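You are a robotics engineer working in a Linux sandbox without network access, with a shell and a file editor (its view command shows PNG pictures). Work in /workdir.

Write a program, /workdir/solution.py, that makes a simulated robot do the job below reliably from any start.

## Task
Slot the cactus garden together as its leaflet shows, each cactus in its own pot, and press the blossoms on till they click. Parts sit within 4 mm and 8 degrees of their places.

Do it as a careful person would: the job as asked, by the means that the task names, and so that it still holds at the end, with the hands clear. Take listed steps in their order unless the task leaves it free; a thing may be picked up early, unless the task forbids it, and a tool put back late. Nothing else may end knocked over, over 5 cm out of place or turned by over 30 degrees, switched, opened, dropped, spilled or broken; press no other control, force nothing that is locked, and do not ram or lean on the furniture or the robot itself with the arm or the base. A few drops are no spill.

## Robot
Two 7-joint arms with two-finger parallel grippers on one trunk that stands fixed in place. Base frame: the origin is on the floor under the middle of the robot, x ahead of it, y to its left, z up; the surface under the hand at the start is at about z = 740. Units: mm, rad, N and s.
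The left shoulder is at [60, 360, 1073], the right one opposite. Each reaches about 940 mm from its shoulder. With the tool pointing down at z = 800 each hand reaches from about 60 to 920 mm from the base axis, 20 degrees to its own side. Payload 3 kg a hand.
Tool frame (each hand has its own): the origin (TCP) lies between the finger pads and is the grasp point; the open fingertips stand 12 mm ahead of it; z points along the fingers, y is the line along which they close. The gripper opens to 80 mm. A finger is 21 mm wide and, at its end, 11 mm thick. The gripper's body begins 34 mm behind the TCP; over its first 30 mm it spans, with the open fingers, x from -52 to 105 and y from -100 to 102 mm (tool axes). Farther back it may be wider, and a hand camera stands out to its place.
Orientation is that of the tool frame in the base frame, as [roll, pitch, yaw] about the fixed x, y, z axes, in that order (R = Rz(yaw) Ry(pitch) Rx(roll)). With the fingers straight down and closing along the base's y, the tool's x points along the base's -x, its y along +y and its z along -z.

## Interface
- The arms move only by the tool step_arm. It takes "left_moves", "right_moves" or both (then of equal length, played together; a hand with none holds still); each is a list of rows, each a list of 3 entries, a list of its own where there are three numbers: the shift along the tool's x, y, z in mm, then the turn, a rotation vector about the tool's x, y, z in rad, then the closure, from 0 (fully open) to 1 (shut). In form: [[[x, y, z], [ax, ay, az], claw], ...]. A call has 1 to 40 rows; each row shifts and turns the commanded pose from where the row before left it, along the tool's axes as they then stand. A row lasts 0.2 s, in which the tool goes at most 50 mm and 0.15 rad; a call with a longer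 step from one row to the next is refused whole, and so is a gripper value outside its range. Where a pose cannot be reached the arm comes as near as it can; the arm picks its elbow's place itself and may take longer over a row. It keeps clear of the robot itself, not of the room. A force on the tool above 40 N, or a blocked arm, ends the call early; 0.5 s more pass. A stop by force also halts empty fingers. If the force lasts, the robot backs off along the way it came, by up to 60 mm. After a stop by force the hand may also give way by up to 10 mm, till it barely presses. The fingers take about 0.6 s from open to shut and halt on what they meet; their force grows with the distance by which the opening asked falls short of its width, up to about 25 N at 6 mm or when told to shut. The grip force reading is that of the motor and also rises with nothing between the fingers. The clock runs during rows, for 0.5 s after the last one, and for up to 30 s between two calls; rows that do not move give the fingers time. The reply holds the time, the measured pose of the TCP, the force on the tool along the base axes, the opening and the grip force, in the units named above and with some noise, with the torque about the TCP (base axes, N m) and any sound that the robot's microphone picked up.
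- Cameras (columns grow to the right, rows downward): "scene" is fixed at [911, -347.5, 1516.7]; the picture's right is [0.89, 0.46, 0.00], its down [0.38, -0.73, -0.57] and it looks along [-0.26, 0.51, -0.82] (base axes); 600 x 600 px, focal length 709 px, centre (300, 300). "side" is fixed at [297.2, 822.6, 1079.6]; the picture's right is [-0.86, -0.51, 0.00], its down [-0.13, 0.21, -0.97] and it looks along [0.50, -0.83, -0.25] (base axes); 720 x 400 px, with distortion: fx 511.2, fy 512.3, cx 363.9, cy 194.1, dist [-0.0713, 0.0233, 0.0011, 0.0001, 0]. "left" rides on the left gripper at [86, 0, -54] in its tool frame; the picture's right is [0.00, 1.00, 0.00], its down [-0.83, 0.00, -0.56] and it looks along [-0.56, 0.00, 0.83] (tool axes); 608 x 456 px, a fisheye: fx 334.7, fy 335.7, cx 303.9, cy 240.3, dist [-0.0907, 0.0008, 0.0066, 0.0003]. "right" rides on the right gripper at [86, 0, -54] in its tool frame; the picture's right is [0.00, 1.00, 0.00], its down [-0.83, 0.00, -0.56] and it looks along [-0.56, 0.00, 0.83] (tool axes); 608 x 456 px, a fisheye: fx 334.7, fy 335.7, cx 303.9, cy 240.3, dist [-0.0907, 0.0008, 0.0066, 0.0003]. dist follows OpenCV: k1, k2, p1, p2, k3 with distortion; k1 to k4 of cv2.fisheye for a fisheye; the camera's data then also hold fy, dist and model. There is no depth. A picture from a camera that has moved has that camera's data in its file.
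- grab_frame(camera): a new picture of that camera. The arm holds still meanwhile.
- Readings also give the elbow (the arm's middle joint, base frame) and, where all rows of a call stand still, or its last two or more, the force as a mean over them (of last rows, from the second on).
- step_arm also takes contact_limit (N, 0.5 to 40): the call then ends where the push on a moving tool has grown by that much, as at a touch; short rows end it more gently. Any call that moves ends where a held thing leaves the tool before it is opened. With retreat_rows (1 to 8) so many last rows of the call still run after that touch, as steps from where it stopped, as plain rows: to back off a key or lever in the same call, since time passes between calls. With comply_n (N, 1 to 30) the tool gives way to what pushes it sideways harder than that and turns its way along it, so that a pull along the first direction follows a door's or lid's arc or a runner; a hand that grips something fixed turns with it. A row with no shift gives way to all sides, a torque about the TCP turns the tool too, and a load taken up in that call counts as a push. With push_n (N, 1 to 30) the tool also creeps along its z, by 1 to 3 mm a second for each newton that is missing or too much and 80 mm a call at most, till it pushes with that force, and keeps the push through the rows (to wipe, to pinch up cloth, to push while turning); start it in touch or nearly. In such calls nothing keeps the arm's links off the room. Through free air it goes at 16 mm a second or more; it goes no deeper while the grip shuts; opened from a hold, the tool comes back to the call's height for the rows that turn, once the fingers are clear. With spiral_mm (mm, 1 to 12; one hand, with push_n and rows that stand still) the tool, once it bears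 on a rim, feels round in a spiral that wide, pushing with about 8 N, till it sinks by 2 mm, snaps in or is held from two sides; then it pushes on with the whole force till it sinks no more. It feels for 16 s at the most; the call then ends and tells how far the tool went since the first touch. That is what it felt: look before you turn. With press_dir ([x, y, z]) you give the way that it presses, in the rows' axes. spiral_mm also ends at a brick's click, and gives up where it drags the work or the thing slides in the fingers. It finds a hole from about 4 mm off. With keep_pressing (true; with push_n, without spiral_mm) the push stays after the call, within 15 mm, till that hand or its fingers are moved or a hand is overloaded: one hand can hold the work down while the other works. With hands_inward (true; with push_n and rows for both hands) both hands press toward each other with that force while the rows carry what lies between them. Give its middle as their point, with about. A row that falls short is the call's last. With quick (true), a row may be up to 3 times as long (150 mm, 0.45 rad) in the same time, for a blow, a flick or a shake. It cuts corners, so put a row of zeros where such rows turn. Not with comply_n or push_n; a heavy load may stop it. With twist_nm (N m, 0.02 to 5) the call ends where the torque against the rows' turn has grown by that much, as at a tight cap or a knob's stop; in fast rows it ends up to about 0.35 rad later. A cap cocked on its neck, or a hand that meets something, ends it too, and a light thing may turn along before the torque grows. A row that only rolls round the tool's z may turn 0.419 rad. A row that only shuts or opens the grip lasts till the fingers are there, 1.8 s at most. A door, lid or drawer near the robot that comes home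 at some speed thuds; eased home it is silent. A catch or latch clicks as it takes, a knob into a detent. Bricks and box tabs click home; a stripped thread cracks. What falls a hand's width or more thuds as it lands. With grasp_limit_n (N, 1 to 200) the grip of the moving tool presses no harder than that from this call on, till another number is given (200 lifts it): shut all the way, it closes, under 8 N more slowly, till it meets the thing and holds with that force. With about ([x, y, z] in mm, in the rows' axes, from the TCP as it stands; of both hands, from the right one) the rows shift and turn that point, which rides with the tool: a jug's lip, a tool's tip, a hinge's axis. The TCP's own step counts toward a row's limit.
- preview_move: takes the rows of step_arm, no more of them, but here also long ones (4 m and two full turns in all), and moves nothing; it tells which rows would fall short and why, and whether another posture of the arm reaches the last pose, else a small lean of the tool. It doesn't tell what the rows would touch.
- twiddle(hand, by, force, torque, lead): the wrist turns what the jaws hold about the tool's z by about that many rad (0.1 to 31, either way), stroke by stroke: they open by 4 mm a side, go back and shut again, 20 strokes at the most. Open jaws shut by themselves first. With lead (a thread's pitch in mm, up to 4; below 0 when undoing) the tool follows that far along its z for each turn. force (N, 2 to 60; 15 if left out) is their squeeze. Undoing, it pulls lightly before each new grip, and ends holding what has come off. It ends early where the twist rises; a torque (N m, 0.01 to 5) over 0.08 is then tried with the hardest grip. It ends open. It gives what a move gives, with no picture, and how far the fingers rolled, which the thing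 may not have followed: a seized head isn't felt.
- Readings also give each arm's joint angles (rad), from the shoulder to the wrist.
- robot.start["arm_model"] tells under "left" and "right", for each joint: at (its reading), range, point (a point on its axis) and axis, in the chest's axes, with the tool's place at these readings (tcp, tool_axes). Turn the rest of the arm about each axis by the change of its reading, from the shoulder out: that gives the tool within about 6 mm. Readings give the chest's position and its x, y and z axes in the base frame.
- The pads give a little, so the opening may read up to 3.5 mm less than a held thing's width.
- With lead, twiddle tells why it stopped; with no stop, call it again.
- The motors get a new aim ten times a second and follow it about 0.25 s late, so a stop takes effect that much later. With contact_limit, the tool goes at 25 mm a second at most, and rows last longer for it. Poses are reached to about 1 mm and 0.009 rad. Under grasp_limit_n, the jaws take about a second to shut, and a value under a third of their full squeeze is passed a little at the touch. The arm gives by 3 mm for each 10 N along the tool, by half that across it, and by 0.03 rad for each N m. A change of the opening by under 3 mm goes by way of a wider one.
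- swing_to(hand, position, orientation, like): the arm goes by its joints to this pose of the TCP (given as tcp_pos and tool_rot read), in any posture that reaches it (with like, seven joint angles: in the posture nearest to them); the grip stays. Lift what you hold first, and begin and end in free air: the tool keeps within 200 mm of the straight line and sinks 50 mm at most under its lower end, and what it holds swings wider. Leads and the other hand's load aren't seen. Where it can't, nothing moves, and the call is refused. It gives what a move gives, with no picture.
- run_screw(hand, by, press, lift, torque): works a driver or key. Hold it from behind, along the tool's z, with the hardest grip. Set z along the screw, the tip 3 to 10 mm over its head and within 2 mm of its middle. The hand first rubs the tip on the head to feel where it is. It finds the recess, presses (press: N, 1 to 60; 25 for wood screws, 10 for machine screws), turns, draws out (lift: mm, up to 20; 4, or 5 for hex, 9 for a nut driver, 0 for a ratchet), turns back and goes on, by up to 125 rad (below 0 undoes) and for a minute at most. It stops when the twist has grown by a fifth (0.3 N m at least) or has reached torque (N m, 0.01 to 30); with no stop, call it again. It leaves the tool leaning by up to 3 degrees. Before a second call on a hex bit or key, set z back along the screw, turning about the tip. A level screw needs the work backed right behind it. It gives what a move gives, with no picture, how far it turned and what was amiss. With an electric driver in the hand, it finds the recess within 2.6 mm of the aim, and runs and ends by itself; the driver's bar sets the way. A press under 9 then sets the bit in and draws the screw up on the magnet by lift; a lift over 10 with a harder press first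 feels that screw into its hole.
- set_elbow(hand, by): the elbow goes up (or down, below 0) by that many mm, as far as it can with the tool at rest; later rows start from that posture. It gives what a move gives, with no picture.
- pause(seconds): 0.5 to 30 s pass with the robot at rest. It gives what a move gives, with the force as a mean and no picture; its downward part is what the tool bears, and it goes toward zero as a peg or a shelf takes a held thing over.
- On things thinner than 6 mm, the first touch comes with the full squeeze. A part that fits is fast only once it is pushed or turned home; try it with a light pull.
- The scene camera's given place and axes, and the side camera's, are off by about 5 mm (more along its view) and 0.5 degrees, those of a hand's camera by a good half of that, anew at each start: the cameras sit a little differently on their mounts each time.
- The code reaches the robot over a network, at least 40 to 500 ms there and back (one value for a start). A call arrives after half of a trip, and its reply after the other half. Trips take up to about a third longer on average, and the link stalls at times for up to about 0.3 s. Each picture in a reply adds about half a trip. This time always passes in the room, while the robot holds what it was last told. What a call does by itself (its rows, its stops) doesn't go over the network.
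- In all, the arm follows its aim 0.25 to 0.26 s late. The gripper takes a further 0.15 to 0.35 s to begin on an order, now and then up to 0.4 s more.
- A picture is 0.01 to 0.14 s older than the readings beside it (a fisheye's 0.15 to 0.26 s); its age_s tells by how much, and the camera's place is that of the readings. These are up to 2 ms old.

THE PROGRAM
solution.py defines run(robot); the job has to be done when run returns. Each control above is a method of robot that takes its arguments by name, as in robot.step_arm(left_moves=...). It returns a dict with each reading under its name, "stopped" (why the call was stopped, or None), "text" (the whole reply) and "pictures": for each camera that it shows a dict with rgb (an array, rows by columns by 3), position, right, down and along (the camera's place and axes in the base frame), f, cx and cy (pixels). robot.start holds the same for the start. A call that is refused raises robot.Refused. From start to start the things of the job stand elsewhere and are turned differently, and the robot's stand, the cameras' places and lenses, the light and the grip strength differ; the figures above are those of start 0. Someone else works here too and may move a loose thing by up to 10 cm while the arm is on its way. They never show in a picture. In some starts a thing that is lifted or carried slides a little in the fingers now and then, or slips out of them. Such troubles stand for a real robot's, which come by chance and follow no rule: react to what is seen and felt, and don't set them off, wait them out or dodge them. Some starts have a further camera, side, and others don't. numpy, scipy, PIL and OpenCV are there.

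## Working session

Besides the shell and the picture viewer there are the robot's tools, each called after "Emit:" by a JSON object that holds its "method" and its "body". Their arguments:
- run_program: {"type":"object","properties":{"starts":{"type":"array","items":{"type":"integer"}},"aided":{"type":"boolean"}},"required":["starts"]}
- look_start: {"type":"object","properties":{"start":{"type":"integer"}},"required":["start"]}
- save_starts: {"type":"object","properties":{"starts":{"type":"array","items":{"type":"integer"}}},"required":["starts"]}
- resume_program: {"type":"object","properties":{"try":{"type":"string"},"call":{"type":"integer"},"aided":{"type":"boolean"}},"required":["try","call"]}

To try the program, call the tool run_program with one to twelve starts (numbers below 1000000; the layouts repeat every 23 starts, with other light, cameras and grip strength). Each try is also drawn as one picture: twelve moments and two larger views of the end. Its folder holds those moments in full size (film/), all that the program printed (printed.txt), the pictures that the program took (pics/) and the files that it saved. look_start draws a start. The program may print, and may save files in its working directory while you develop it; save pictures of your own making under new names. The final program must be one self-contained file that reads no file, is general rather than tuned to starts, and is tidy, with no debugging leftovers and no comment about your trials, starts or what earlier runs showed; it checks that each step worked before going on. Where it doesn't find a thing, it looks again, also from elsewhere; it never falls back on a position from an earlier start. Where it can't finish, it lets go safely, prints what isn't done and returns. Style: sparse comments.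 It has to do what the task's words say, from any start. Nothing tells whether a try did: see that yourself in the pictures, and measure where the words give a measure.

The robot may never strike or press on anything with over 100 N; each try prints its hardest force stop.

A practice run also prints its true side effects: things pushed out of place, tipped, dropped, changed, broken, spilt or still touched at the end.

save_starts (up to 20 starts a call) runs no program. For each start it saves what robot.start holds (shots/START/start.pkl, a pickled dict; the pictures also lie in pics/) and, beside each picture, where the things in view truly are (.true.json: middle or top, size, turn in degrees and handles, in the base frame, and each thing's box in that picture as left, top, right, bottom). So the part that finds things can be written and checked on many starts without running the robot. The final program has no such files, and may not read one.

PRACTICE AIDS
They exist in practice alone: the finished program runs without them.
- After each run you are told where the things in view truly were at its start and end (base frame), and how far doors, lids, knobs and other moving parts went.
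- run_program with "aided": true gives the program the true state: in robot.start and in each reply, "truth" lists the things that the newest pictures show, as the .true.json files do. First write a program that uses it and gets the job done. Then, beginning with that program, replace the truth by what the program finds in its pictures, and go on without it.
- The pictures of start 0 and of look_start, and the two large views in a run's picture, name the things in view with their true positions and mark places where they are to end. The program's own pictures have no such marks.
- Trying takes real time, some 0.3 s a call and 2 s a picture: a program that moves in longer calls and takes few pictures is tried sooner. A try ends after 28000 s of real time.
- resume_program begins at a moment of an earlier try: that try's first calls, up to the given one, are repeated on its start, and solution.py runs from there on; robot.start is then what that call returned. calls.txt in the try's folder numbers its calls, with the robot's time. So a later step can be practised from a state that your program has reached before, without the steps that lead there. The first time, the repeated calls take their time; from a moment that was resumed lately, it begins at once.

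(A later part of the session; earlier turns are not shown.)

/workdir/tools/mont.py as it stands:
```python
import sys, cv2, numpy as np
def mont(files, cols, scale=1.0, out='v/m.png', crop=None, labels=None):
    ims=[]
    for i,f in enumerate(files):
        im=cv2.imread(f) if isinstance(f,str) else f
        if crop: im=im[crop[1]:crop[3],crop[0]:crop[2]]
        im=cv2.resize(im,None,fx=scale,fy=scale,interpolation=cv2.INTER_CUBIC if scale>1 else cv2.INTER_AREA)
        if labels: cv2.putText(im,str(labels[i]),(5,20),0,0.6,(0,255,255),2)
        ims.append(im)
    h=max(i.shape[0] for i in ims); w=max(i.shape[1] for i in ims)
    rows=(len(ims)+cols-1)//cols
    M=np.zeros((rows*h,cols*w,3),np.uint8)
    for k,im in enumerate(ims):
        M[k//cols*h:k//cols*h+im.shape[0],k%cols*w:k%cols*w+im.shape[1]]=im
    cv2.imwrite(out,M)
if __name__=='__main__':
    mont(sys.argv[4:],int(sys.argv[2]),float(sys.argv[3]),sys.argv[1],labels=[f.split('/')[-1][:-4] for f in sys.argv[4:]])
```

Emit:
{"method": "run_program", "body": {"starts": [0], "aided": true}}

```text
start 0: the program ran to its end; ended at 18 s after 17 calls; force stops 0; side effects: none; picture: runs/003_start0/film.png
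truly, at the start (base frame, mm): garden base middle [705.0, 135.0, 748.0], turned -90.0 degrees; picket fence middle [616.0, 134.0, 780.0], turned -90.0 degrees; yellow sign middle [590.0, 358.0, 768.0], turned -80.0 degrees; blue pot middle [807.0, 73.0, 756.0], turned -85.0 degrees; broad round cactus half middle [638.0, 367.0, 789.0], turned -80.0 degrees; pegged round cactus half middle [730.0, -37.0, 793.0], turned 2.0 degrees; orange pot middle [804.0, 232.0, 756.0], turned -100.0 degrees; broad tall cactus half middle [766.0, 389.0, 801.0], turned -80.0 degrees; pegged tall cactus half middle [733.0, -118.0, 806.0], turned 2.0 degrees; cream pot middle [843.0, -128.0, 756.0], turned 11.0 degrees; broad paddle cactus half middle [702.0, 378.0, 793.0], turned -80.0 degrees; pegged paddle cactus half middle [732.0, -79.0, 796.0], turned 2.0 degrees; pink blossom middle [655.0, -41.0, 769.0], turned 2.0 degrees; pink blossom middle [658.0, -121.0, 769.0], turned 2.0 degrees; pink blossom middle [620.0, -83.0, 769.0], turned 2.0 degrees; fence block middle [616.0, 134.0, 748.0], turned -90.0 degrees
truly, at the end (base frame, mm): garden base middle [705.0, 135.0, 748.0], turned -90.0 degrees; picket fence middle [616.0, 134.0, 780.0], turned -90.0 degrees; yellow sign middle [590.0, 358.0, 768.0], turned -80.0 degrees; blue pot middle [807.0, 73.0, 756.0], turned -85.0 degrees; broad round cactus half middle [638.0, 367.0, 789.0], turned -80.0 degrees; pegged round cactus half middle [730.0, -37.0, 793.0], turned 2.0 degrees; orange pot middle [804.0, 232.0, 756.0], turned -100.0 degrees; broad tall cactus half middle [766.0, 389.0, 801.0], turned -80.0 degrees; pegged tall cactus half middle [733.0, -118.0, 806.0], turned 2.0 degrees; cream pot middle [843.0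, -128.0, 756.0], turned 11.0 degrees; broad paddle cactus half middle [702.0, 378.0, 793.0], turned -80.0 degrees; pegged paddle cactus half middle [732.0, -79.0, 796.0], turned 2.0 degrees; pink blossom middle [655.0, -41.0, 769.0], turned 2.0 degrees; pink blossom middle [658.0, -121.0, 769.0], turned 2.0 degrees; pink blossom middle [620.0, -83.0, 769.0], turned 2.0 degrees; slotted block middle [678.0, 374.0, 751.0], turned -80.0 degrees
rn about the tool's z of: [4.363, -2.094]
chest position: [-0.1, -1.2, 1072.7]
chest axes: [[1.0, 0.0001, 0.0], [-0.0001, 1.0, 0.0002], [0.0, -0.0002, 1.0]] []
taken
t: 13.5
left_tcp_pos: [706.8, 134.0, 907.8]
left_tool_rot: [3.139, 0.0, -3.136]
left_force: [-1.1, 0.2, 0.6]
left_torque: [0.02, 0.01, 0.03]
left_gripper_width: 80.1
left_finger_force: 0.0
left_joint angles: [0.307, 0.595, 0.033, 1.648, -0.024, 0.901, 0.356]
left_elbow: [293.3, 285.2, 1287.9]
right_tcp_pos: [500.1, -349.6, 1080.4]
right_tool_rot: [-3.141, -0.002, 3.141]
right_force: [-0.1, -0.1, 0.9]
right_torque: [-0.02, -0.02, -0.02]
right_gripper_width: 80.0
right_finger_force: 0.2
right_joint angles: [0.133, -0.333, -0.101, 2.402, -0.038, 1.072, 0.054]
right_elbow: [35.8, -370.3, 1398.1]
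left joints allow a turn about the tool's z of: [4.363, -2.094]
chest position: [-0.1, -1.0, 1072.7]
chest axes: [[1.0, 0.0, 0.0], [0.0, 1.0, 0.0], [0.0, 0.0, 1.0]] []
taken
t: 14.9
left_tcp_pos: [585.4, 136.6, 885.1]
left_tool_rot: [-3.134, 0.002, 3.137]
left_force: [0.2, 0.1, -0.2]
left_torque: [-0.03, 0.02, -0.01]
left_gripper_width: 80.1
left_finger_force: 0.0
left_joint angles: [0.346, 0.337, 0.058, 2.145, -0.023, 0.658, 0.415]
left_elbow: [232.9, 296.3, 1345.9]
right_tcp_pos: [500.1, -349.7, 1080.3]
right_tool_rot: [-3.141, -0.002, 3.141]
right_force: [-0.3, 0.0, 0.7]
right_torque: [0.01, -0.01, 0.05]
right_gripper_width: 80.0
right_finger_force: 0.1
right_joint angles: [0.133, -0.333, -0.101, 2.402, -0.038, 1.072, 0.054]
right_elbow: [35.8, -370.3, 1398.1]
left joints allow a turn about the tool's z of: [4.712, -1.745]
chest position: [-0.0, -0.9, 1072.7]
chest axes: [[1.0, 0.0, -0.0001], [0.0, 1.0, -0.0001], [0.0001, 0.0001, 1.0]] []
taken
t: 17.6
left_tcp_pos: [586.4, 367.8, 905.4]
left_tool_rot: [3.138, -0.006, -3.139]
left_force: [-0.2, 0.0, 0.7]
left_torque: [0.01, 0.05, -0.01]
left_gripper_width: 80.1
left_finger_force: 0.1
left_joint angles: [0.059, 0.187, -0.075, 2.302, 0.021, 0.66, -0.028]
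left_elbow: [199.7, 357.0, 1367.6]
right_tcp_pos: [499.9, -349.7, 1080.4]
right_tool_rot: [-3.141, -0.002, 3.141]
right_force: [0.1, -1.1, -1.0]
right_torque: [-0.01, 0.0, 0.0]
right_gripper_width: 80.0
right_finger_force: 0.0
right_joint angles: [0.133, -0.333, -0.101, 2.403, -0.038, 1.072, 0.054]
right_elbow: [38.2, -370.7, 1398.6]
left joints allow a turn about the tool's z of: [3.665, -2.094]
chest position: [-0.1, -1.0, 1072.7]
chest axes: [[1.0, 0.0, 0.0], [0.0, 1.0, 0.0], [0.0, 0.0, 1.0]] []
taken
```

```bash
cd /workdir; ls -R runs/003_start0; head -c 5000 runs/003_start0/printed.txt; cat runs/003_start0/calls.txt | cut -c1-200; python3 tools/mont.py v/a.png 2 1.6 $(ls runs/003_start0/pics/*left.png | sed -n 2,5p)
```

```text
runs/003_start0:
calls.txt
film
film.png
pics
printed.txt
solution.py

runs/003_start0/film:
00_0s.png
01_0s.png
02_6s.png
03_6s.png
04_6s.png
05_6s.png
06_13s.png
07_13s.png
08_13s.png
09_13s.png
10_18s.png
11_18s.png

runs/003_start0/pics:
000_left.json
000_left.png
000_right.json
000_right.png
000_scene.json
000_scene.png
000_side.json
000_side.png
003_left.json
003_left.png
006_left.json
006_left.png
008_left.json
008_left.png
010_left.json
010_left.png
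012_left.json
012_left.png
015_left.json
015_left.png
017_left.json
017_left.png
019_left.json
019_left.png
dict_keys(['stopped', 'text', 't', 'left_tcp_pos', 'left_tool_rot', 'left_force', 'left_torque', 'left_gripper_width', 'left_finger_force', 'left_joint angles', 'left_elbow', 'right_tcp_pos', 'right_tool_rot', 'right_force', 'right_torque', 'right_gripper_width', 'right_finger_force', 'right_joint angles', 'right_elbow', 'chest position', 'chest axes', 'truth', 'pictures', 'arm_model'])
{'left': {'at': [0.19076, -0.18012, 0.10472, 2.39354, 0.02356, 0.92747, 0.2796], 'range': [[-2.86234, 2.86234], [-1.72788, 1.72788], [-2.86234, 2.86234], [0.10472, 3.03687], [-2.86234, 2.86234], [-0.57596, 3.12414], [-3.64774, 2.07694]], 'point': [[60.0, 360.0, 0.0], [60.0, 360.0, 0.0], [4.4, 370.7, 310.9], [82.0, 347.0, 325.6], [424.3, 246.6, 161.2], [424.3, 246.6, 161.2], [508.9, 222.3, 54.2]], 'axis': [[0.0, 0.0, -1.0], [0.1895, 0.9819, 0.0], [0.176, -0.034, -0.9838], [0.2895, 0.957, 0.0187], [-0.769, 0.2209, 0.5999], [0.276, 0.9611, -0.0001], [0.0001, 0.0, 1.0]], 'slides': [False, False, False, False, False, False, False], 'tcp': [508.9, 222.3, -45.8], 'tool_axes': [[-1.0, 0.0, 0.0001], [0.0, 1.0, 0.0], [-0.0001, 0.0, -1.0]]}, 'right': {'at': [0.28222, 0.00262, 0.06981, 2.03418, -0.00017, 1.10497, 0.35221], 'range': [[-2.86234, 2.86234], [-1.72788, 1.72788], [-2.86234, 2.86234], [0.10472, 3.03687], [-2.86234, 2.86234], [-0.57596, 3.12414], [-3.64774, 2.07694]], 'point': [[60.0, -360.0, 0.0], [60.0, -360.0, 0.0], [60.8, -359.8, 316.0], [138.2, -331.3, 315.8], [495.0, -200.2, 217.0], [495.0, -200.2, 217.0], [577.6, -169.9, 110.0]], 'axis': [[0.0, 0.0, 1.0], [-0.2786, 0.9604, 0.0], [0.0024, 0.0007, 1.0], [-0.3448, 0.9387, 0.0002], [0.8386, 0.3081, -0.4492], [-0.3449, 0.9386, 0.0],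 [-0.0001, -0.0001, -1.0]], 'slides': [False, False, False, False, False, False, False], 'tcp': [577.6, -169.9, 10.0], 'tool_axes': [[-1.0, 0.0001, 0.0001], [0.0001, 1.0, -0.0001], [-0.0001, -0.0001, -1.0]]}}
t: 2.4
left_tcp_pos: [509.2, 223.5, 1027.9]
left_tool_rot: [-3.141, 0.001, -3.141]
left_force: [0.3, 0.7, -0.2]
left_torque: [-0.01, 0.01, 0.03]
left_gripper_width: 80.1
left_finger_force: 0.0
left_joint angles: [0.19, -0.18, 0.105, 2.393, 0.023, 0.927, 0.279]
left_elbow: [82.4, 347.4, 1398.5]
right_tcp_pos: [500.3, -350.1, 1080.6]
right_tool_rot: [-3.141, -0.002, 3.141]
right_force: [0.1, -0.1, -0.8]
right_torque: [-0.02, -0.01, 0.01]
right_gripper_width: 80.0
right_finger_force: 0.1
right_joint angles: [0.133, -0.333, -0.103, 2.402, -0.038, 1.072, 0.054]
right_elbow: [35.8, -370.3, 1398.1]
right joints allow a turn about the tool's z of: [2.094, -4.538]
chest position: [-0.0, -1.0, 1072.7]
chest axes: [[1.0, -0.0001, -0.0001], [0.0001, 1.0, 0.0], [0.0001, 0.0, 1.0]] []
t: 4.8
left_tcp_pos: [778.7, 133.5, 1018.1]
left_tool_rot: [-3.14, 0.347, 3.14]
left_force: [0.4, 0.2, 0.3]
left_torque: [-0.02, 0.01, -0.03]
left_gripper_width: 80.1
left_finger_force: 0.1
left_joint angles: [0.253, 0.527, 0.082, 1.567, -0.22, 0.728, 0.456]
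left_elbow: [280.6, 296.5, 1304.4]
right_tcp_pos: [500.1, -350.3, 1080.5]
right_tool_rot: [-3.141, -0.002, 3.141]
right_force: [0.2, -0.4, -0.2]
right_torque: [-0.02, -0.04, 0.03]
right_gripper_width: 80.0
right_finger_force: 0.0
right_joint angles: [0.133, -0.333, -0.103, 2.402, -0.038, 1.072, 0.054]
right_elbow: [35.8, -370.3, 1398.1]
left joints allow a turn about the tool's z of: [4.363, -2.094]
chest position: [-0.1, -1.0, 1072.7]
chest axes: [[1.0, -0.0001, 0.0], [0.0001, 1.0, 0.0], [0.0, 0.0, 1.0]] []
taken
t: 6.3
left_tcp_pos: [887.3, 199.7, 1018.1]
left_tool_rot: [-3.138, 0.345, 3.14]
left_force: [-0.4, -0.4, 0.4]
left_torque: [-0.03, -0.01, 0.02]
left_gripper_width: 80.1
left_finger_force: 0.2
left_joint angles: [0.157, 0.904, 0.084, 0.929, -0.155, 0.974, 0.26]
left_elbow: [350.9, 306.5, 1201.7]
right_tcp_pos: [499.9, -349.8, 1080.5]
right_tool_rot: [-3.141, -0.002, 3.141]
right_force: [-0.1, 0.3, 0.1]
right_torque: [0.04, 0.02, 0.03]
right_gripper_width: 80.0
right_finger_force: 0.0
right_joint angles: [0.133, -0.333, -0.101, 2.402, -0.038, 1.07, 0.054]
right_elbow: [35.8, -370.3, 1398.1]
left joints allow a turn about the tool's z of: [4.014, -1.92]
chest position: [-0.3, -1.1, 1072.7]
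chest axes: [[1.0, 0.0001, 0.0002], [-0.0001, 1.0, 0.0001], [-0.0002, -0.0001, 1.0]] []
taken
t: 8.3
left_tcp_pos: [889.8, 125.0, 1019.7]
left_tool_rot: [-3.141, 0.353, -3.133]
left_force: [-0.3, 0.4, 0.0]
left_torque: [-0.01, -0.01, 0.01]
left_gripper_width: 80.1
left_finger_force: 0.1
left_joint angles: [0.286, 1.136, 0.028, 0.513, -0.141, 1.157, 0.335]
left_elbow: [370.9, 267.6, 1131.6]
left hand out of reach, approached as far as the arm can: row 3 (row 3: the arm is stretched; short by 28.0 mm and 0.0 rad)
right_tcp_pos: [500.1, -349.8, 1080.4]
right_tool_rot: [-3.141, -0.002, 3.141]
right_force: [0.6, 0.2, 0.4]
right_torque: [0.01, 0.04, -0.01]
right_gripper_width: 80.0
right_finger_force: 0.0
right_joint angles: [0.133, -0.333, -0.101, 2.402, -0.038, 1.072, 0.054]
right_elbow: [35.8, -370.3, 1398.1]
left joints allow a tur1 2.4 s step_arm
2 4.8 s step_arm
3 4.9 s grab_frame
4 6.3 s step_arm
5 6.3 s grab_frame
6 8.3 s step_arm
7 8.3 s grab_frame
8 9.7 s step_arm
9 9.8 s grab_frame
10 11.2 s step_arm
11 11.3 s grab_frame
12 13.5 s step_arm
13 13.5 s grab_frame
14 14.9 s step_arm
15 15.0 s grab_frame
16 17.6 s step_arm
17 17.6 s grab_frame
```

View /workdir/v/a.png

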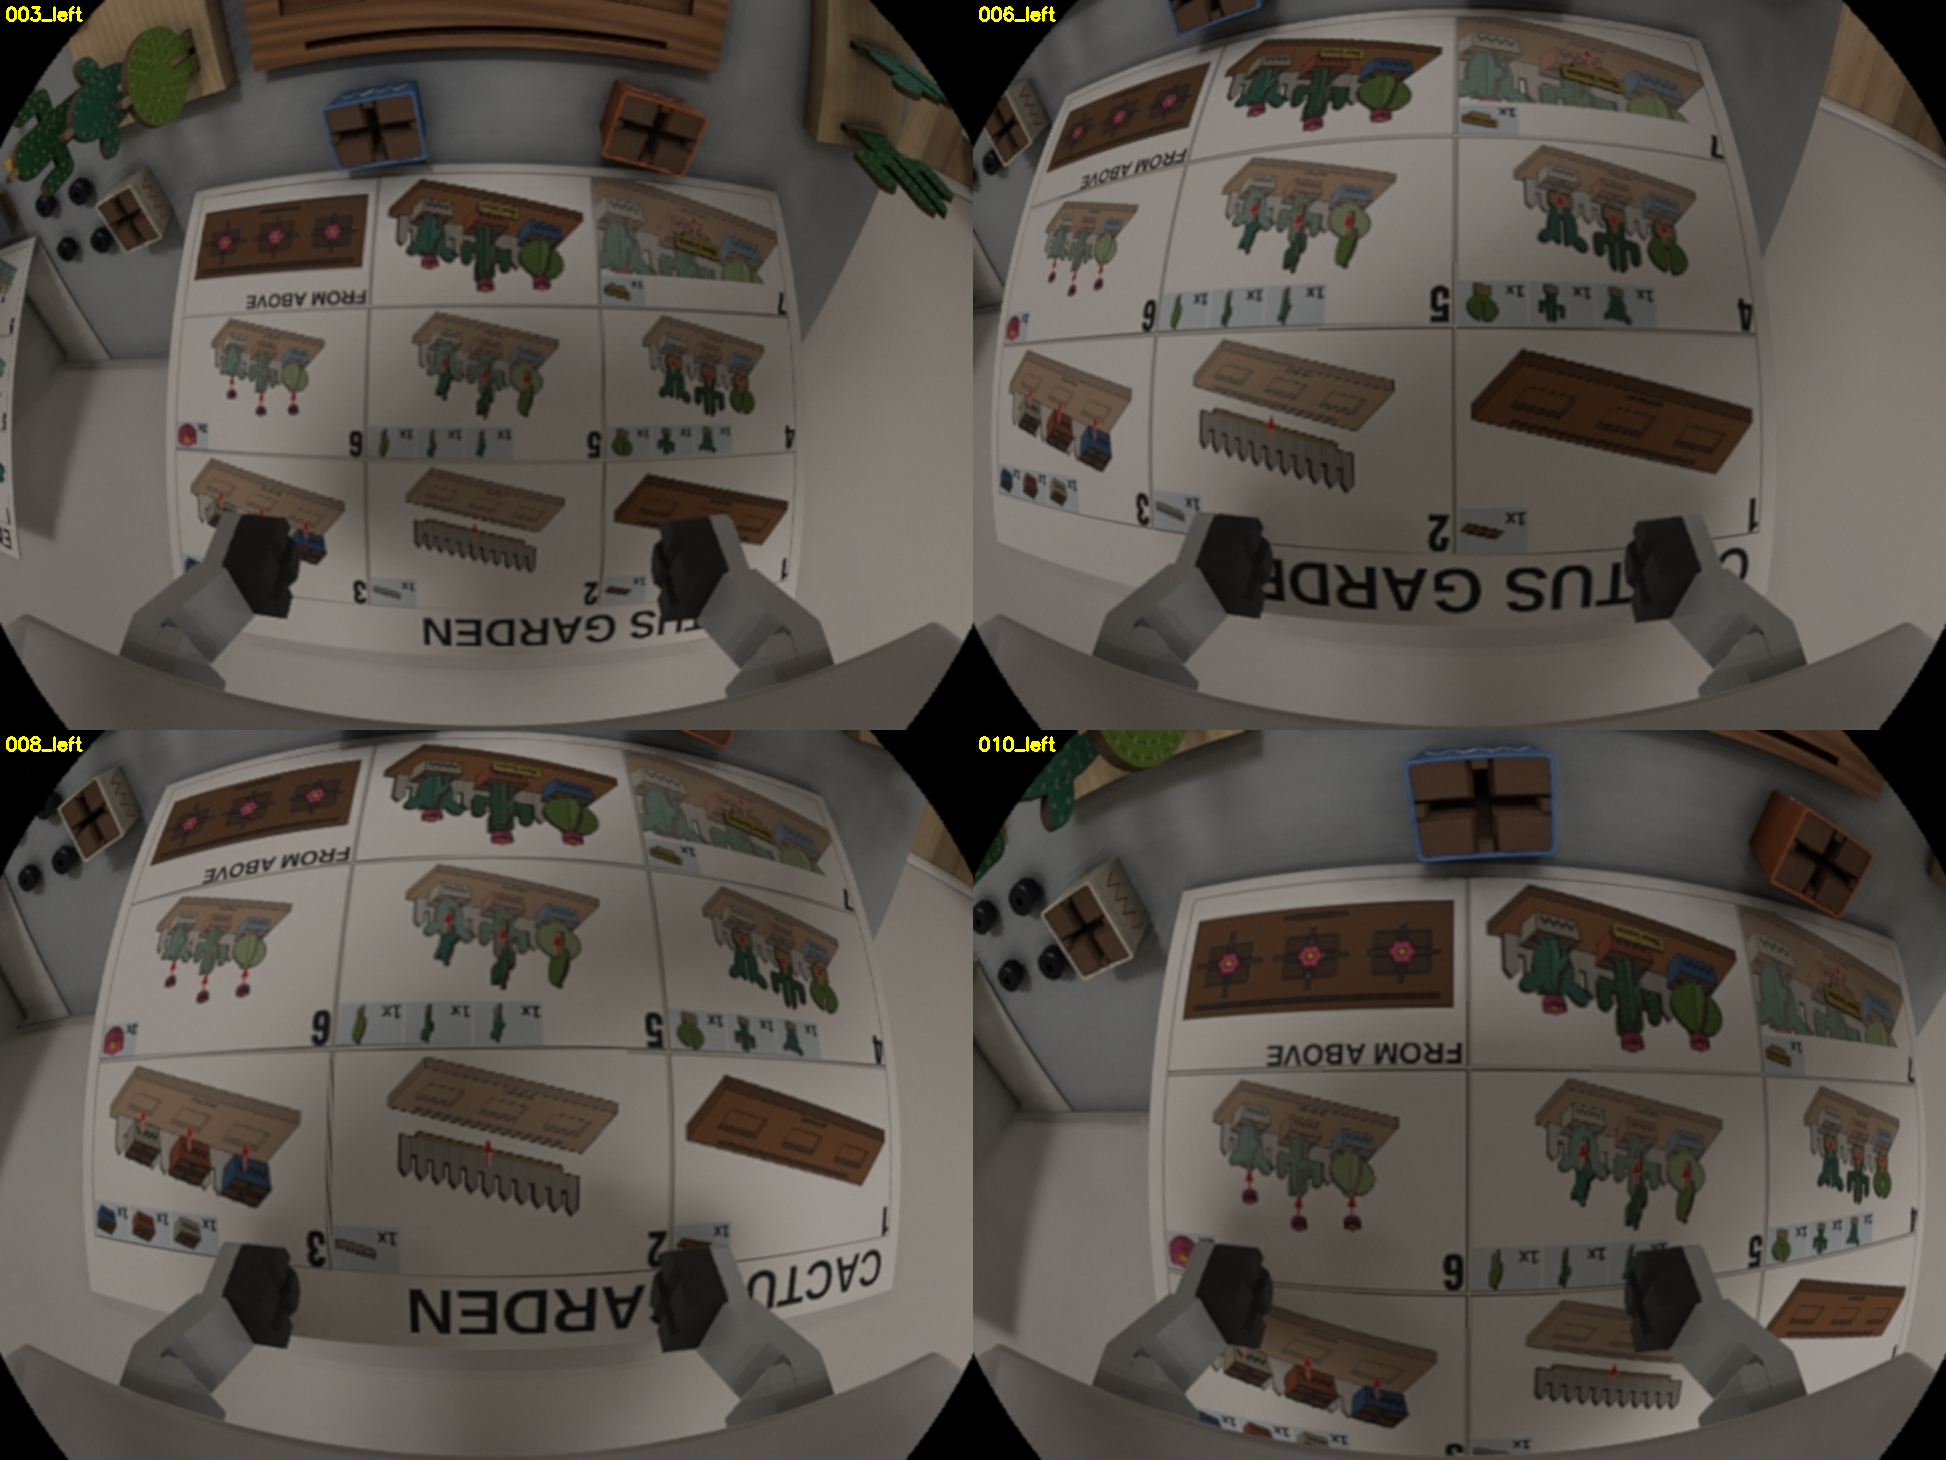

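```bash
cd /workdir; python3 tools/mont.py v/a.png 2 1.6 $(ls runs/003_start0/pics/*left.png | sed -n 6,9p)
cat > tools/cam.py <<'E'
import numpy as np, cv2, json, pickle
def load(path):
    c=json.load(open(path[:-4]+'.json'))
    for k in ('position','right','down','along','dist'):
        if k in c: c[k]=np.array(c[k],float)
    c['rgb']=cv2.imread(path)[:,:,::-1].copy()
    return c
def project(c,P):
    P=np.asarray(P,float)-c['position']
    x=P@c['right'];y=P@c['down'];z=P@c['along']
    if c.get('model')=='fisheye':
        r=np.hypot(x,y)+1e-9; th=np.arctan2(r,z); k=c['dist']; t2=th*th
        d=th*(1+t2*(k[0]+t2*(k[1]+t2*(k[2]+t2*k[3]))))/r
        u,v=x*d,y*d
    else:
        u,v=x/z,y/z
        if 'dist' in c:
            k1,k2,p1,p2,k3=c['dist']; r2=u*u+v*v; g=1+r2*(k1+r2*(k2+r2*k3))
            u,v=u*g+2*p1*u*v+p2*(r2+2*u*u), v*g+p1*(r2+2*v*v)+2*p2*u*v
    return np.stack([c['f']*u+c['cx'],c.get('fy',c['f'])*v+c['cy']],-1)
def rect(c,o,ex,ey,w,h,res):
    "picture of plane o+ex*a+ey*b, a in w range (columns), b in h range (rows)"
    a=np.arange(w[0],w[1],res);b=np.arange(h[0],h[1],res)
    P=np.asarray(o,float)+a[None,:,None]*np.asarray(ex,float)+b[:,None,None]*np.asarray(ey,float)
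    uv=project(c,P).astype(np.float32)
    return cv2.remap(c['rgb'],uv[...,0],uv[...,1],cv2.INTER_CUBIC)
E
python3 - <<'E'
import sys; sys.path.insert(0,'/workdir/tools')
from mont import mont
import cv2
mont([f'shots/{i}/pics/000_side.png' for i in range(12)],3,0.9,'v/b.png',labels=range(12))
E
```

```text
(no output)
```

View /workdir/v/a.png

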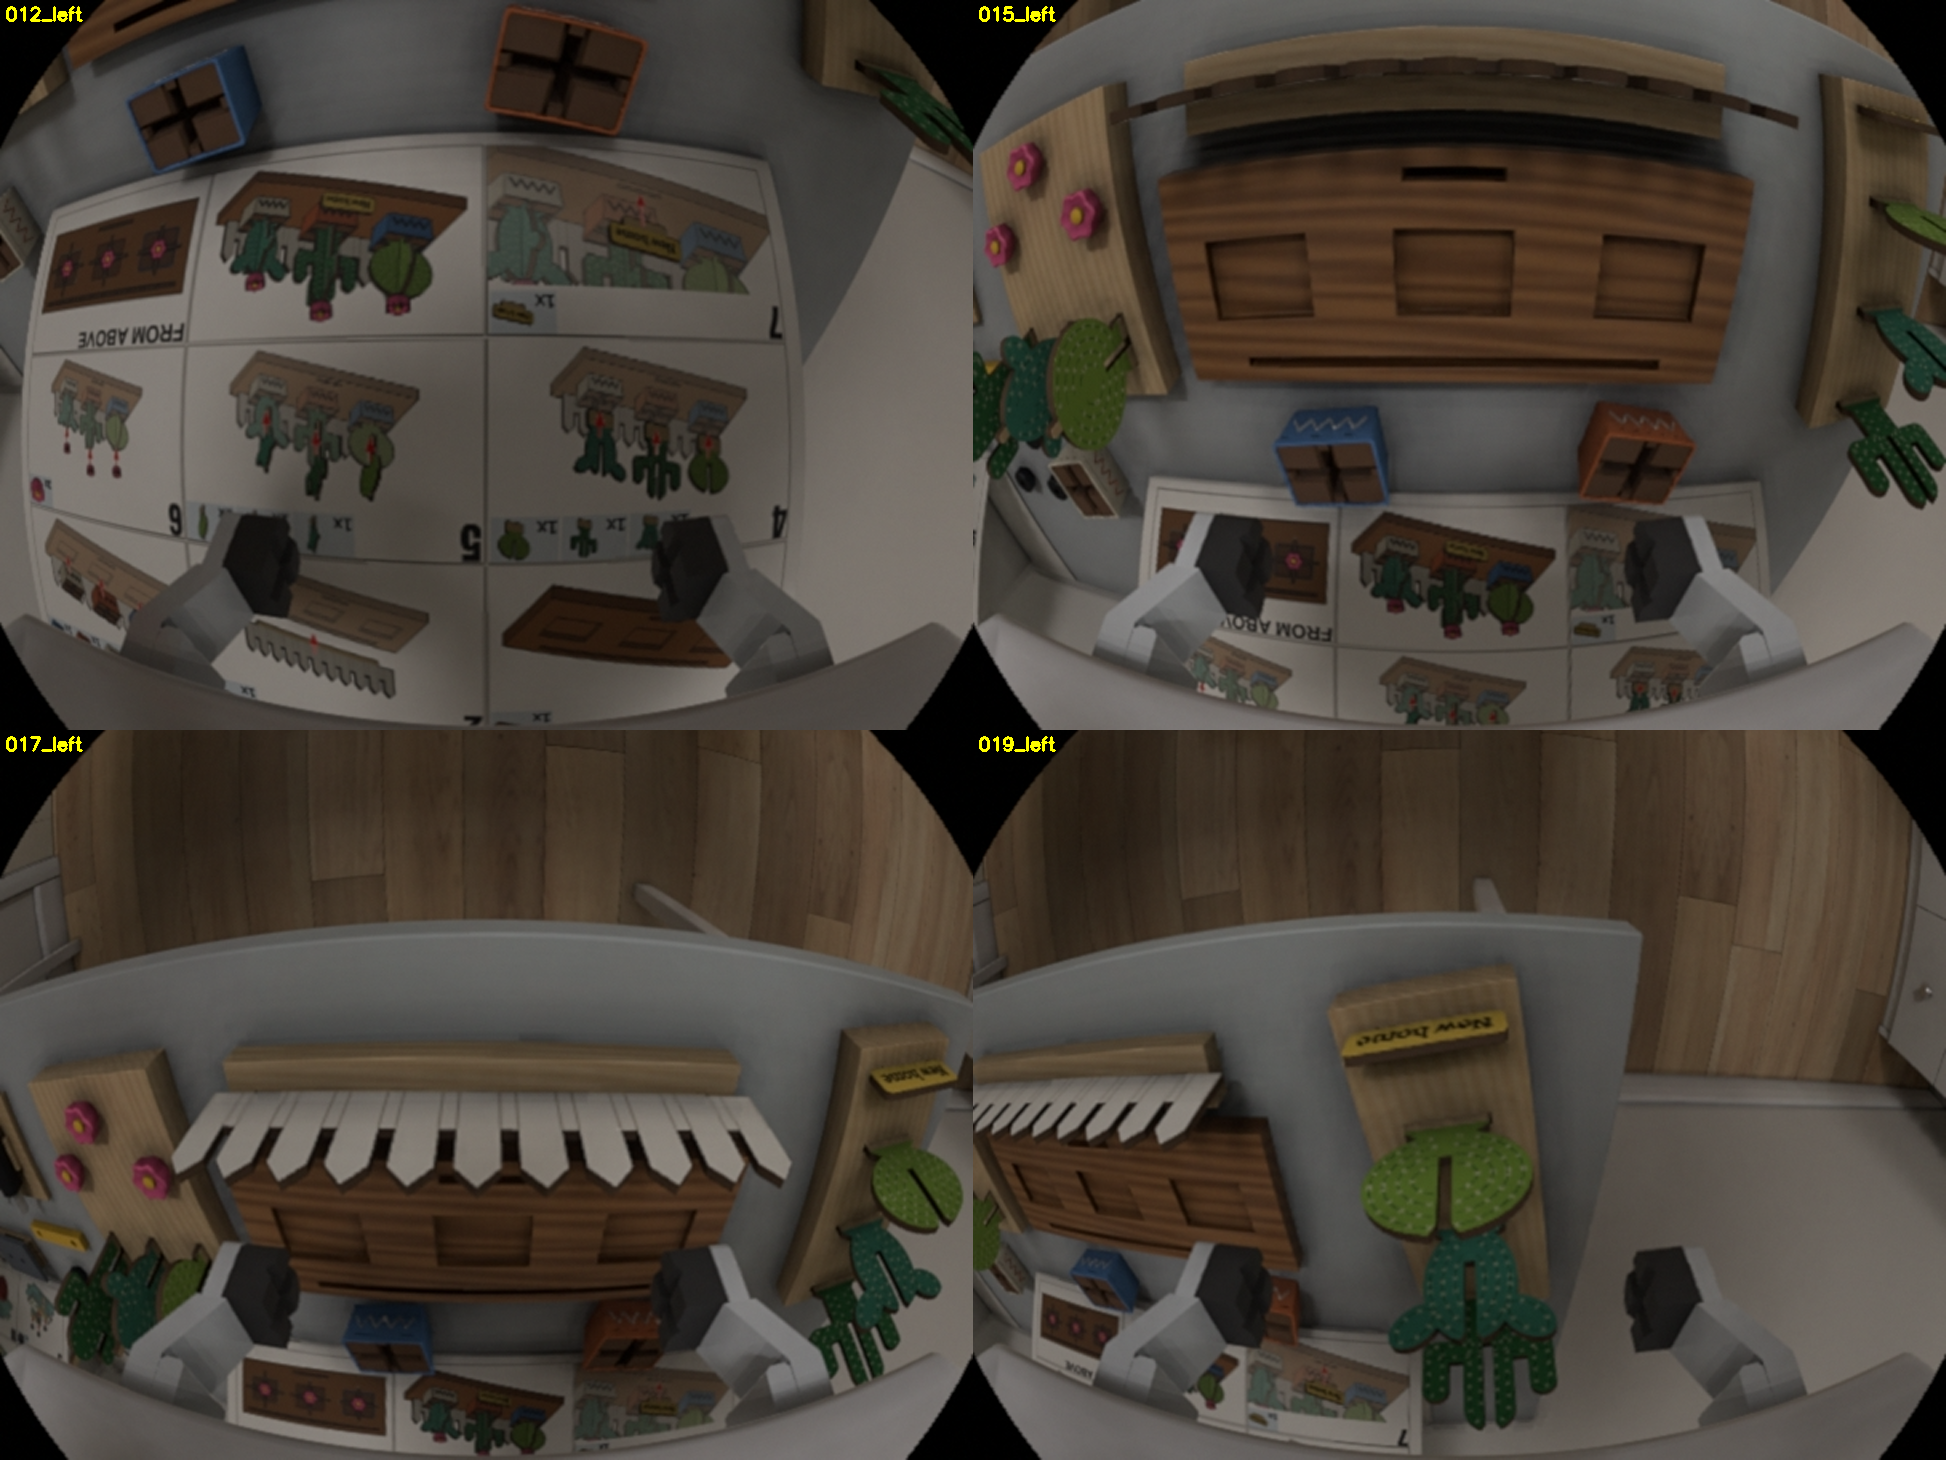

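View /workdir/v/b.png

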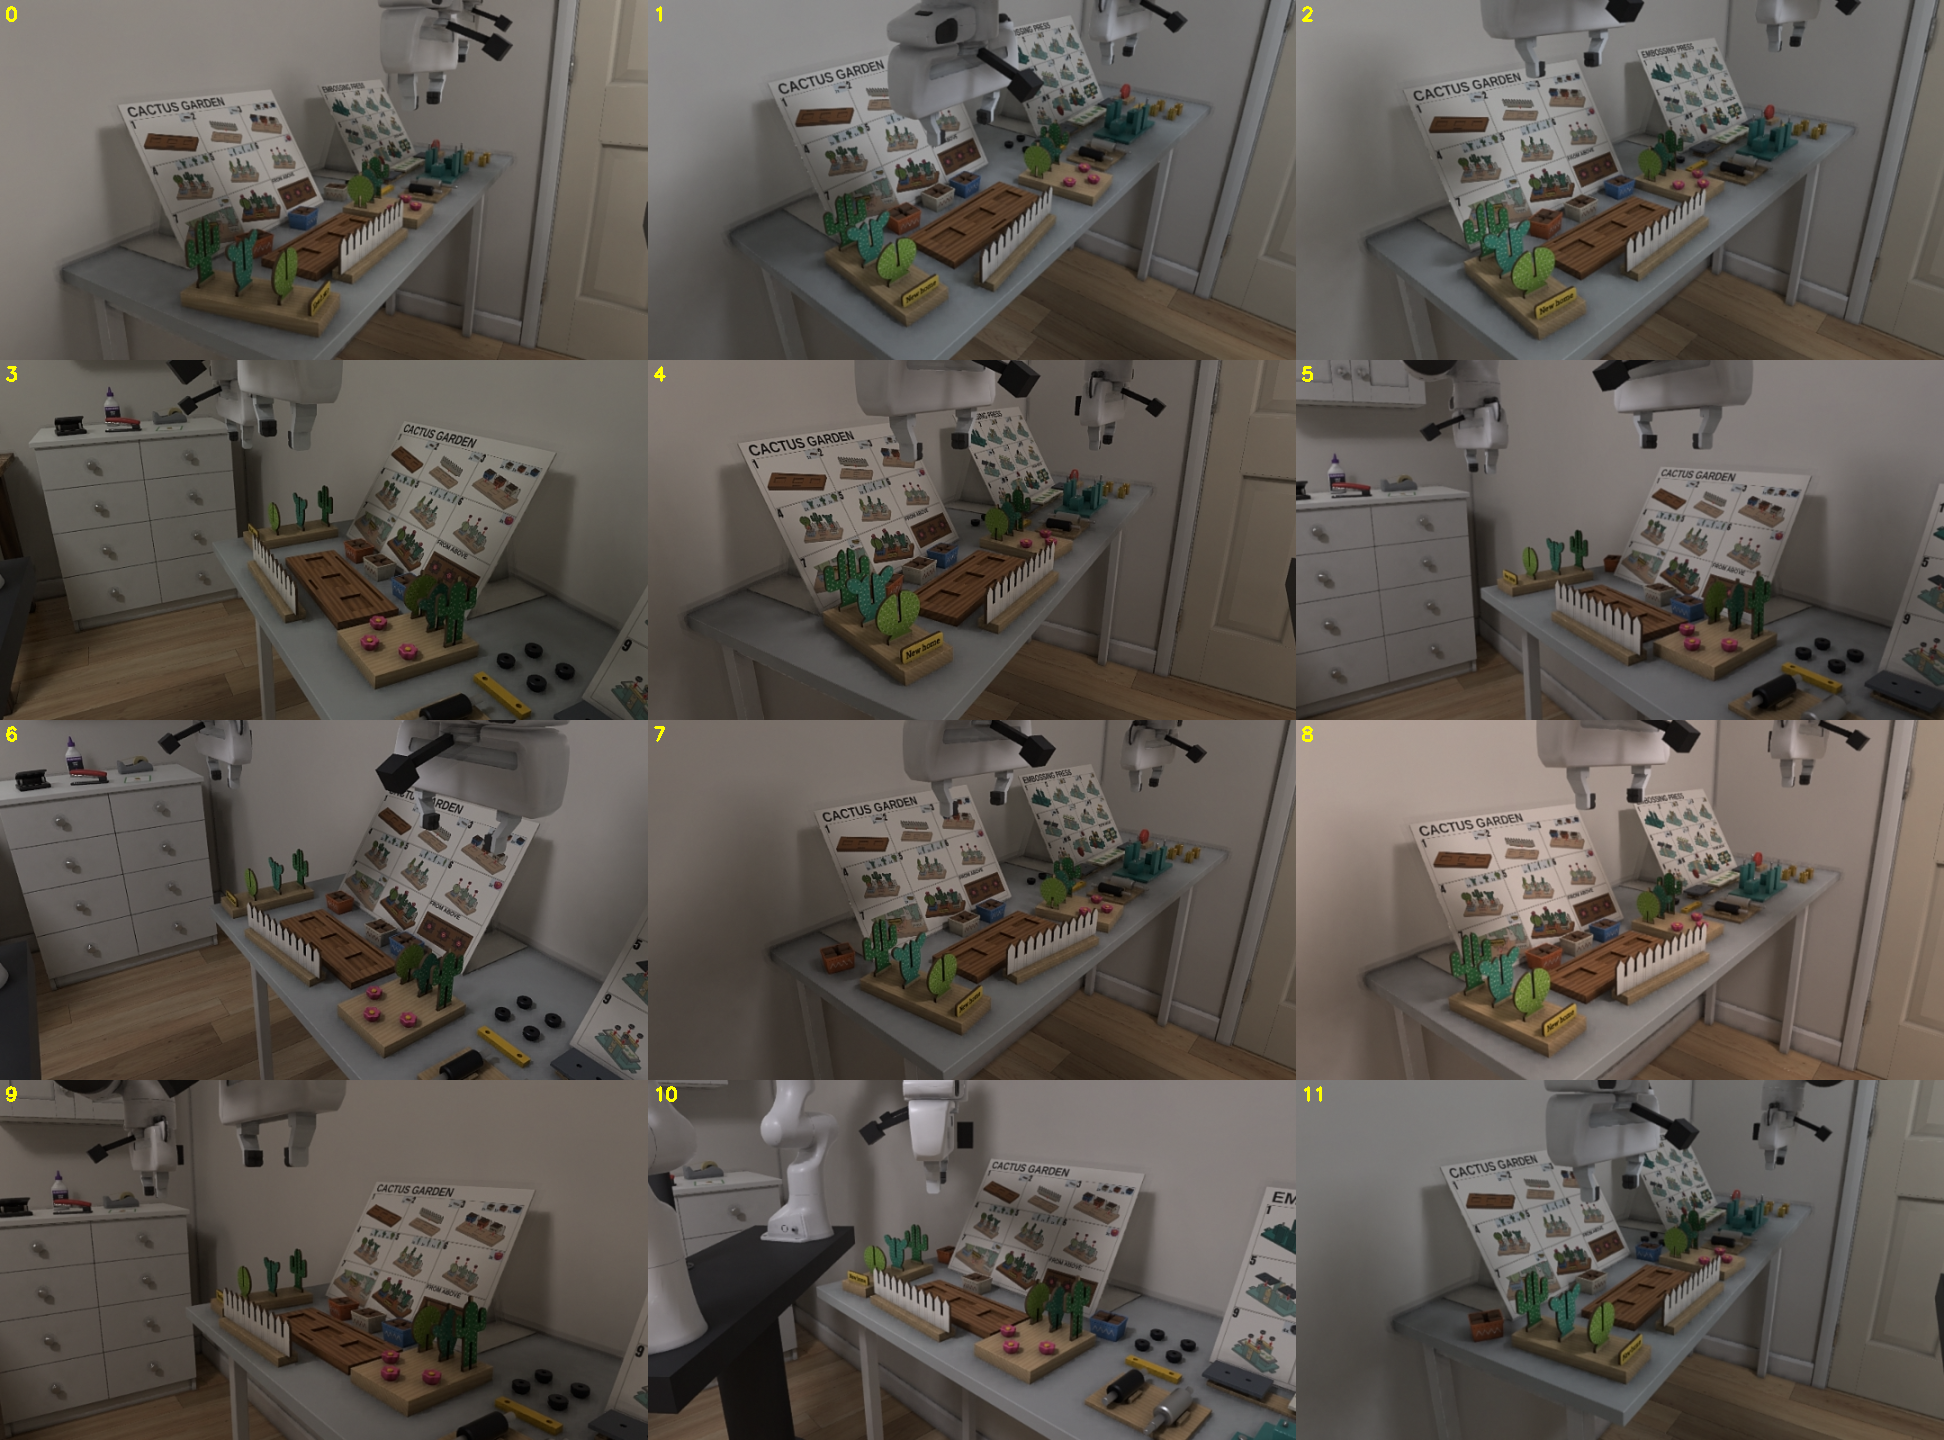

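```bash
cd /workdir; mkdir -p exp; cat > exp/lib0.py <<'E'
import numpy as np
from scipy.spatial.transform import Rotation as Rot
np.set_printoptions(precision=2, suppress=True, linewidth=200)
D = np.diag([-1., 1, -1])
Rx = lambda a: Rot.from_euler('x', a, degrees=True).as_matrix()
Ry = lambda a: Rot.from_euler('y', a, degrees=True).as_matrix()
Rz = lambda a: Rot.from_euler('z', a, degrees=True).as_matrix()
class Arm:
    def __init__(s, robot, h):
        s.robot, s.h = robot, h
        s.take(robot.start); s.cp, s.cR = s.p.copy(), s.R.copy(); s.claw = 1 - s.r[h+'_gripper_width']/80 if s.r[h+'_finger_force']<3 else 1.0
        s.claw = float(np.clip(s.claw,0,1))
    def take(s, r):
        s.r = r
        s.p = np.array(r[s.h+'_tcp_pos']); s.R = Rot.from_euler('xyz', r[s.h+'_tool_rot']).as_matrix()
        s.f = np.array(r[s.h+'_force']); s.w = r[s.h+'_gripper_width']
    def show(s, tag=''):
        extra=[l for l in s.r['text'].split('\n') if not any(l.startswith(k) for k in ('t:','left_','right_','chest','taken','left joints','right joints'))]
        print(tag, s.h, 't', s.r['t'], 'p', s.p, 'err', s.p-s.cp, 'rerr', Rot.from_matrix(s.R@s.cR.T).as_rotvec()*1000, 'f', s.f, 'tq', s.r[s.h+'_torque'], 'w', s.w, s.r[s.h+'_finger_force'], s.r['stopped'], extra)
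    def rows(s, p, R, step=40, n=None):
        p = np.array(p, float)
        rv = Rot.from_matrix(s.cR.T @ R).as_rotvec()
        n = n or int(max(np.linalg.norm(p-s.cp)/step, np.linalg.norm(rv)/0.13))+1
        rows = []; Rc = s.cR
        for i in range(n):
            rows.append([(Rc.T @ (p-s.cp)/n).tolist(), (rv/n).tolist(), s.claw])
            Rc = Rc @ Rot.from_rotvec(rv/n).as_matrix()
        s.cp, s.cR = p, R
        return rows
    def go(s, p, R=None, step=40, n=None, tag='go', hold=0, **kw):
        rows = s.rows(p, s.cR if R is None else R, step, n)+[[[0,0,0],[0,0,0],s.claw]]*hold
        s.take(s.robot.step_arm(**{s.h+'_moves': rows}, **kw)); s.show(tag)
        if s.r['stopped'] or 'out of reach' in s.r['text']: s.cp, s.cR = s.p.copy(), s.R.copy()
    def rel(s, d, **kw): s.go(s.cp+np.array(d), **kw)
    def grip(s, w, **kw):
        s.claw = float(1-w/80); s.go(s.cp, tag='grip', **kw)
    def pause(s, t=0.5):
        s.take(s.robot.pause(seconds=t)); s.show('pause')
    def swing(s, p, R, **kw):
        s.cp, s.cR = np.array(p,float), R
        s.take(s.robot.swing_to(hand=s.h, position=list(map(float,p)), orientation=Rot.from_matrix(R).as_euler('xyz').tolist(), **kw)); s.show('swing')
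    def pic(s, cam=None):
        import json
        r = s.robot.grab_frame(camera=cam or s.h); s.take(r)
        c = r['pictures'][cam or s.h]
        return c
    def cam_at(s, c, R):
        s.go(np.array(c) - R @ np.array([86, 0, -54]), R, hold=2)
        return s.pic()
def look_R(along, toolz_hint):
    "tool orientation whose camera looks along 'along'"
    a=np.array(along,float); a/=np.linalg.norm(a)
    h=np.array(toolz_hint,float); up=h-a*(h@a); up/=np.linalg.norm(up)
    z=0.8252*a+0.5649*up; x=-0.5649*a+0.8252*up
    z/=np.linalg.norm(z); x/=np.linalg.norm(x)
    return np.column_stack([x,np.cross(z,x),z])
E
cat > exp/e1.py <<'E'
def run(robot):
    L, R = Arm(robot,'left'), Arm(robot,'right')
    L.go([700,200,950], D)
    for i in range(4): L.pause()
    for i in range(3): L.rel([0,0,0])
    for d in ([0.3,0,0],[0.3,0,0],[0.3,0,0],[-0.3,0,0],[-0.3,0,0],[-0.3,0,0],[-0.3,0,0],[0,0.5,0],[0,0.5,0],[0,-0.5,0],[0,-0.5,0],[0,-0.5,0],[0,0,-1],[0,0,-1],[0,0,1],[0,0,1]):
        L.rel(d); L.pause()
    for d in ([50,0,0],[-50,0,0],[0,50,0],[0,-50,0],[0,0,50],[0,0,-50],[-50,0,0],[50,0,0]):
        L.rel(d); L.pause(); L.pause(2)
    # look at the left gripper with the right camera
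    L.go([520,90,1000], D)
    L.grip(30)
    Rr = look_R([0,1,0],[0,0,-1])
    Rr = Rx(56)@Rz(90)@D
    R.go([520,-200,1000], Rz(0)@D)
    R.go([520,-220,1000], Rz(90)@D)
    R.cam_at([500,-130,1040], Rr)
    L.go([520,90,1000], Rz(-90)@D); R.pic()
    L.go([520,90,1000], Rz(0)@D); L.go([520,90,1000], Rz(90)@D); R.pic()
    L.grip(80); R.pic()
    L.go([520,0,1030], Rz(90)@D); R.pic()
    L.grip(0); R.pic(); L.pic()
    L.grip(20); L.go([520,20,1030], Rz(0)@D); R.pic(); L.pic()
E
cat > tools/use.sh <<'E'
#!/bin/bash
cat "$@" > /workdir/solution.py
E
chmod +x tools/use.sh; tools/use.sh exp/lib0.py exp/e1.py
```

```text
(no output)
```

Emit:
{"method": "run_program", "body": {"starts": [0], "aided": true}}

```text
start 0: the program crashed; ended at 86 s after 70 calls; force stops 0; side effects: none; picture: runs/004_start0/film.png
truly, at the start (base frame, mm): garden base middle [705.0, 135.0, 748.0], turned -90.0 degrees; picket fence middle [616.0, 134.0, 780.0], turned -90.0 degrees; yellow sign middle [590.0, 358.0, 768.0], turned -80.0 degrees; blue pot middle [807.0, 73.0, 756.0], turned -85.0 degrees; broad round cactus half middle [638.0, 367.0, 789.0], turned -80.0 degrees; pegged round cactus half middle [730.0, -37.0, 793.0], turned 2.0 degrees; orange pot middle [804.0, 232.0, 756.0], turned -100.0 degrees; broad tall cactus half middle [766.0, 389.0, 801.0], turned -80.0 degrees; pegged tall cactus half middle [733.0, -118.0, 806.0], turned 2.0 degrees; cream pot middle [843.0, -128.0, 756.0], turned 11.0 degrees; broad paddle cactus half middle [702.0, 378.0, 793.0], turned -80.0 degrees; pegged paddle cactus half middle [732.0, -79.0, 796.0], turned 2.0 degrees; pink blossom middle [655.0, -41.0, 769.0], turned 2.0 degrees; pink blossom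 middle [658.0, -121.0, 769.0], turned 2.0 degrees; pink blossom middle [620.0, -83.0, 769.0], turned 2.0 degrees; fence block middle [616.0, 134.0, 748.0], turned -90.0 degrees
truly, at the end (base frame, mm): garden base middle [705.0, 135.0, 748.0], turned -90.0 degrees; picket fence middle [616.0, 134.0, 780.0], turned -90.0 degrees; yellow sign middle [590.0, 358.0, 768.0], turned -80.0 degrees; blue pot middle [807.0, 73.0, 756.0], turned -85.0 degrees; broad round cactus half middle [638.0, 367.0, 789.0], turned -80.0 degrees; pegged round cactus half middle [730.0, -37.0, 793.0], turned 2.0 degrees; orange pot middle [804.0, 232.0, 756.0], turned -100.0 degrees; broad tall cactus half middle [766.0, 389.0, 801.0], turned -80.0 degrees; pegged tall cactus half middle [733.0, -118.0, 806.0], turned 2.0 degrees; cream pot middle [843.0, -128.0, 756.0], turned 11.0 degrees; broad paddle cactus half middle [702.0, 378.0, 793.0], turned -80.0 degrees; pegged paddle cactus half middle [732.0, -79.0, 796.0], turned 2.0 degrees; pink blossom middle [655.0, -41.0, 769.0], turned 2.0 degrees; pink blossom middle [658.0, -121.0, 769.0], turned 2.0 degrees; pink blossom middle [620.0, -83.0, 769.0], turned 2.0 degrees; fence block middle [616.0, 134.0, 748.0], turned -90.0 degrees
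.5 p [698.6 197.9 949.7] err [-1.1 -1.6 -0.3] rerr [0.59 0.   0.59] f [ 0.2 -0.3 -0.4] tq [-0.01, 0.01, 0.0] w 80.1 0.1 None []
go left t 66.5 p [649.3 197.1 947.8] err [-0.4 -2.4 -2.2] rerr [ 0.59 -1.    0.59] f [-0.1 -0.1 -0.4] tq [0.0, 0.0, 0.01] w 80.1 0.1 None []
pause left t 67.6 p [649.2 197.3 948. ] err [-0.5 -2.2 -2. ] rerr [0.59 0.   0.59] f [-0.5  0.  -0.3] tq [0.02, 0.01, 0.0] w 80.1 0.0 None []
pause left t 70.2 p [649.2 197.3 948. ] err [-0.5 -2.2 -2. ] rerr [0.59 0.   0.59] f [-0.5  0.3  0.3] tq [-0.04, 0.0, 0.02] w 80.1 0.1 None []
go left t 71.1 p [700.6 199.1 950.5] err [ 0.9 -0.4  0.5] rerr [0.59 2.   0.59] f [-0.1  0.4 -0.1] tq [0.01, 0.0, 0.0] w 80.1 0.0 None []
pause left t 72.2 p [700.3 198.9 950.4] err [ 0.6 -0.6  0.4] rerr [0.59 0.   0.59] f [-1.  -0.6 -0.2] tq [-0.02, 0.02, 0.04] w 80.1 0.0 None []
pause left t 74.7 p [700.3 198.9 950.4] err [ 0.6 -0.6  0.4] rerr [0.59 0.   0.59] f [-0.2  1.1  0.8] tq [-0.03, 0.01, -0.02] w 80.1 0.0 None []
go left t 76.7 p [518.8  90.2 998.6] err [-1.2  0.2 -1.4] rerr [ 0.59 -1.    0.59] f [-0.4 -0.1 -0.2] tq [0.01, -0.03, -0.03] w 80.1 0.1 None []
grip left t 78.4 p [519.2  90.4 998.3] err [-0.8  0.4 -1.7] rerr [0.59 0.   0.59] f [ 0.1 -0.1 -0.3] tq [-0.01, 0.02, 0.02] w 30.2 0.1 None []
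go right t 79.6 p [ 520.  -199.9  998.9] err [ 0.   0.1 -1.1] rerr [ 1.59 -0.   -0.59] f [ 0.  -1.  -0.4] tq [0.01, 0.0, -0.02] w 80.0 0.0 None []
go right t 82.8 p [ 519.3 -219.5 1000.3] err [-0.7  0.5  0.3] rerr [4.  2.6 3.8] f [-0.9  0.8 -0.9] tq [-0.01, -0.01, -0.05] w 80.0 0.1 None []
go right t 85.4 p [ 500.9  -37.3 1081.1] err [ 0.9  -0.16 -0.  ] rerr [-3.38  1.46 -1.06] f [ 0.  -0.1  1.1] tq [0.02, -0.02, 0.0] w 80.0 0.0 None []
Traceback (most recent call last):
  File "solution.py", line 73, in run
    R.cam_at([500,-130,1040], Rr)
    ~~~~~~~~^^^^^^^^^^^^^^^^^^^^^
  File "solution.py", line 49, in cam_at
    return s.pic()
           ~~~~~^^
  File "solution.py", line 44, in pic
    r = s.robot.grab_frame(camera=cam or s.h); s.take(r)
                                               ~~~~~~^^^
  File "solution.py", line 15, in take
    s.p = np.array(r[s.h+'_tcp_pos']); s.R = Rot.from_euler('xyz', r[s.h+'_tool_rot']).as_matrix()
                   ~^^^^^^^^^^^^^^^^
KeyError: 'right_tcp_pos'
```

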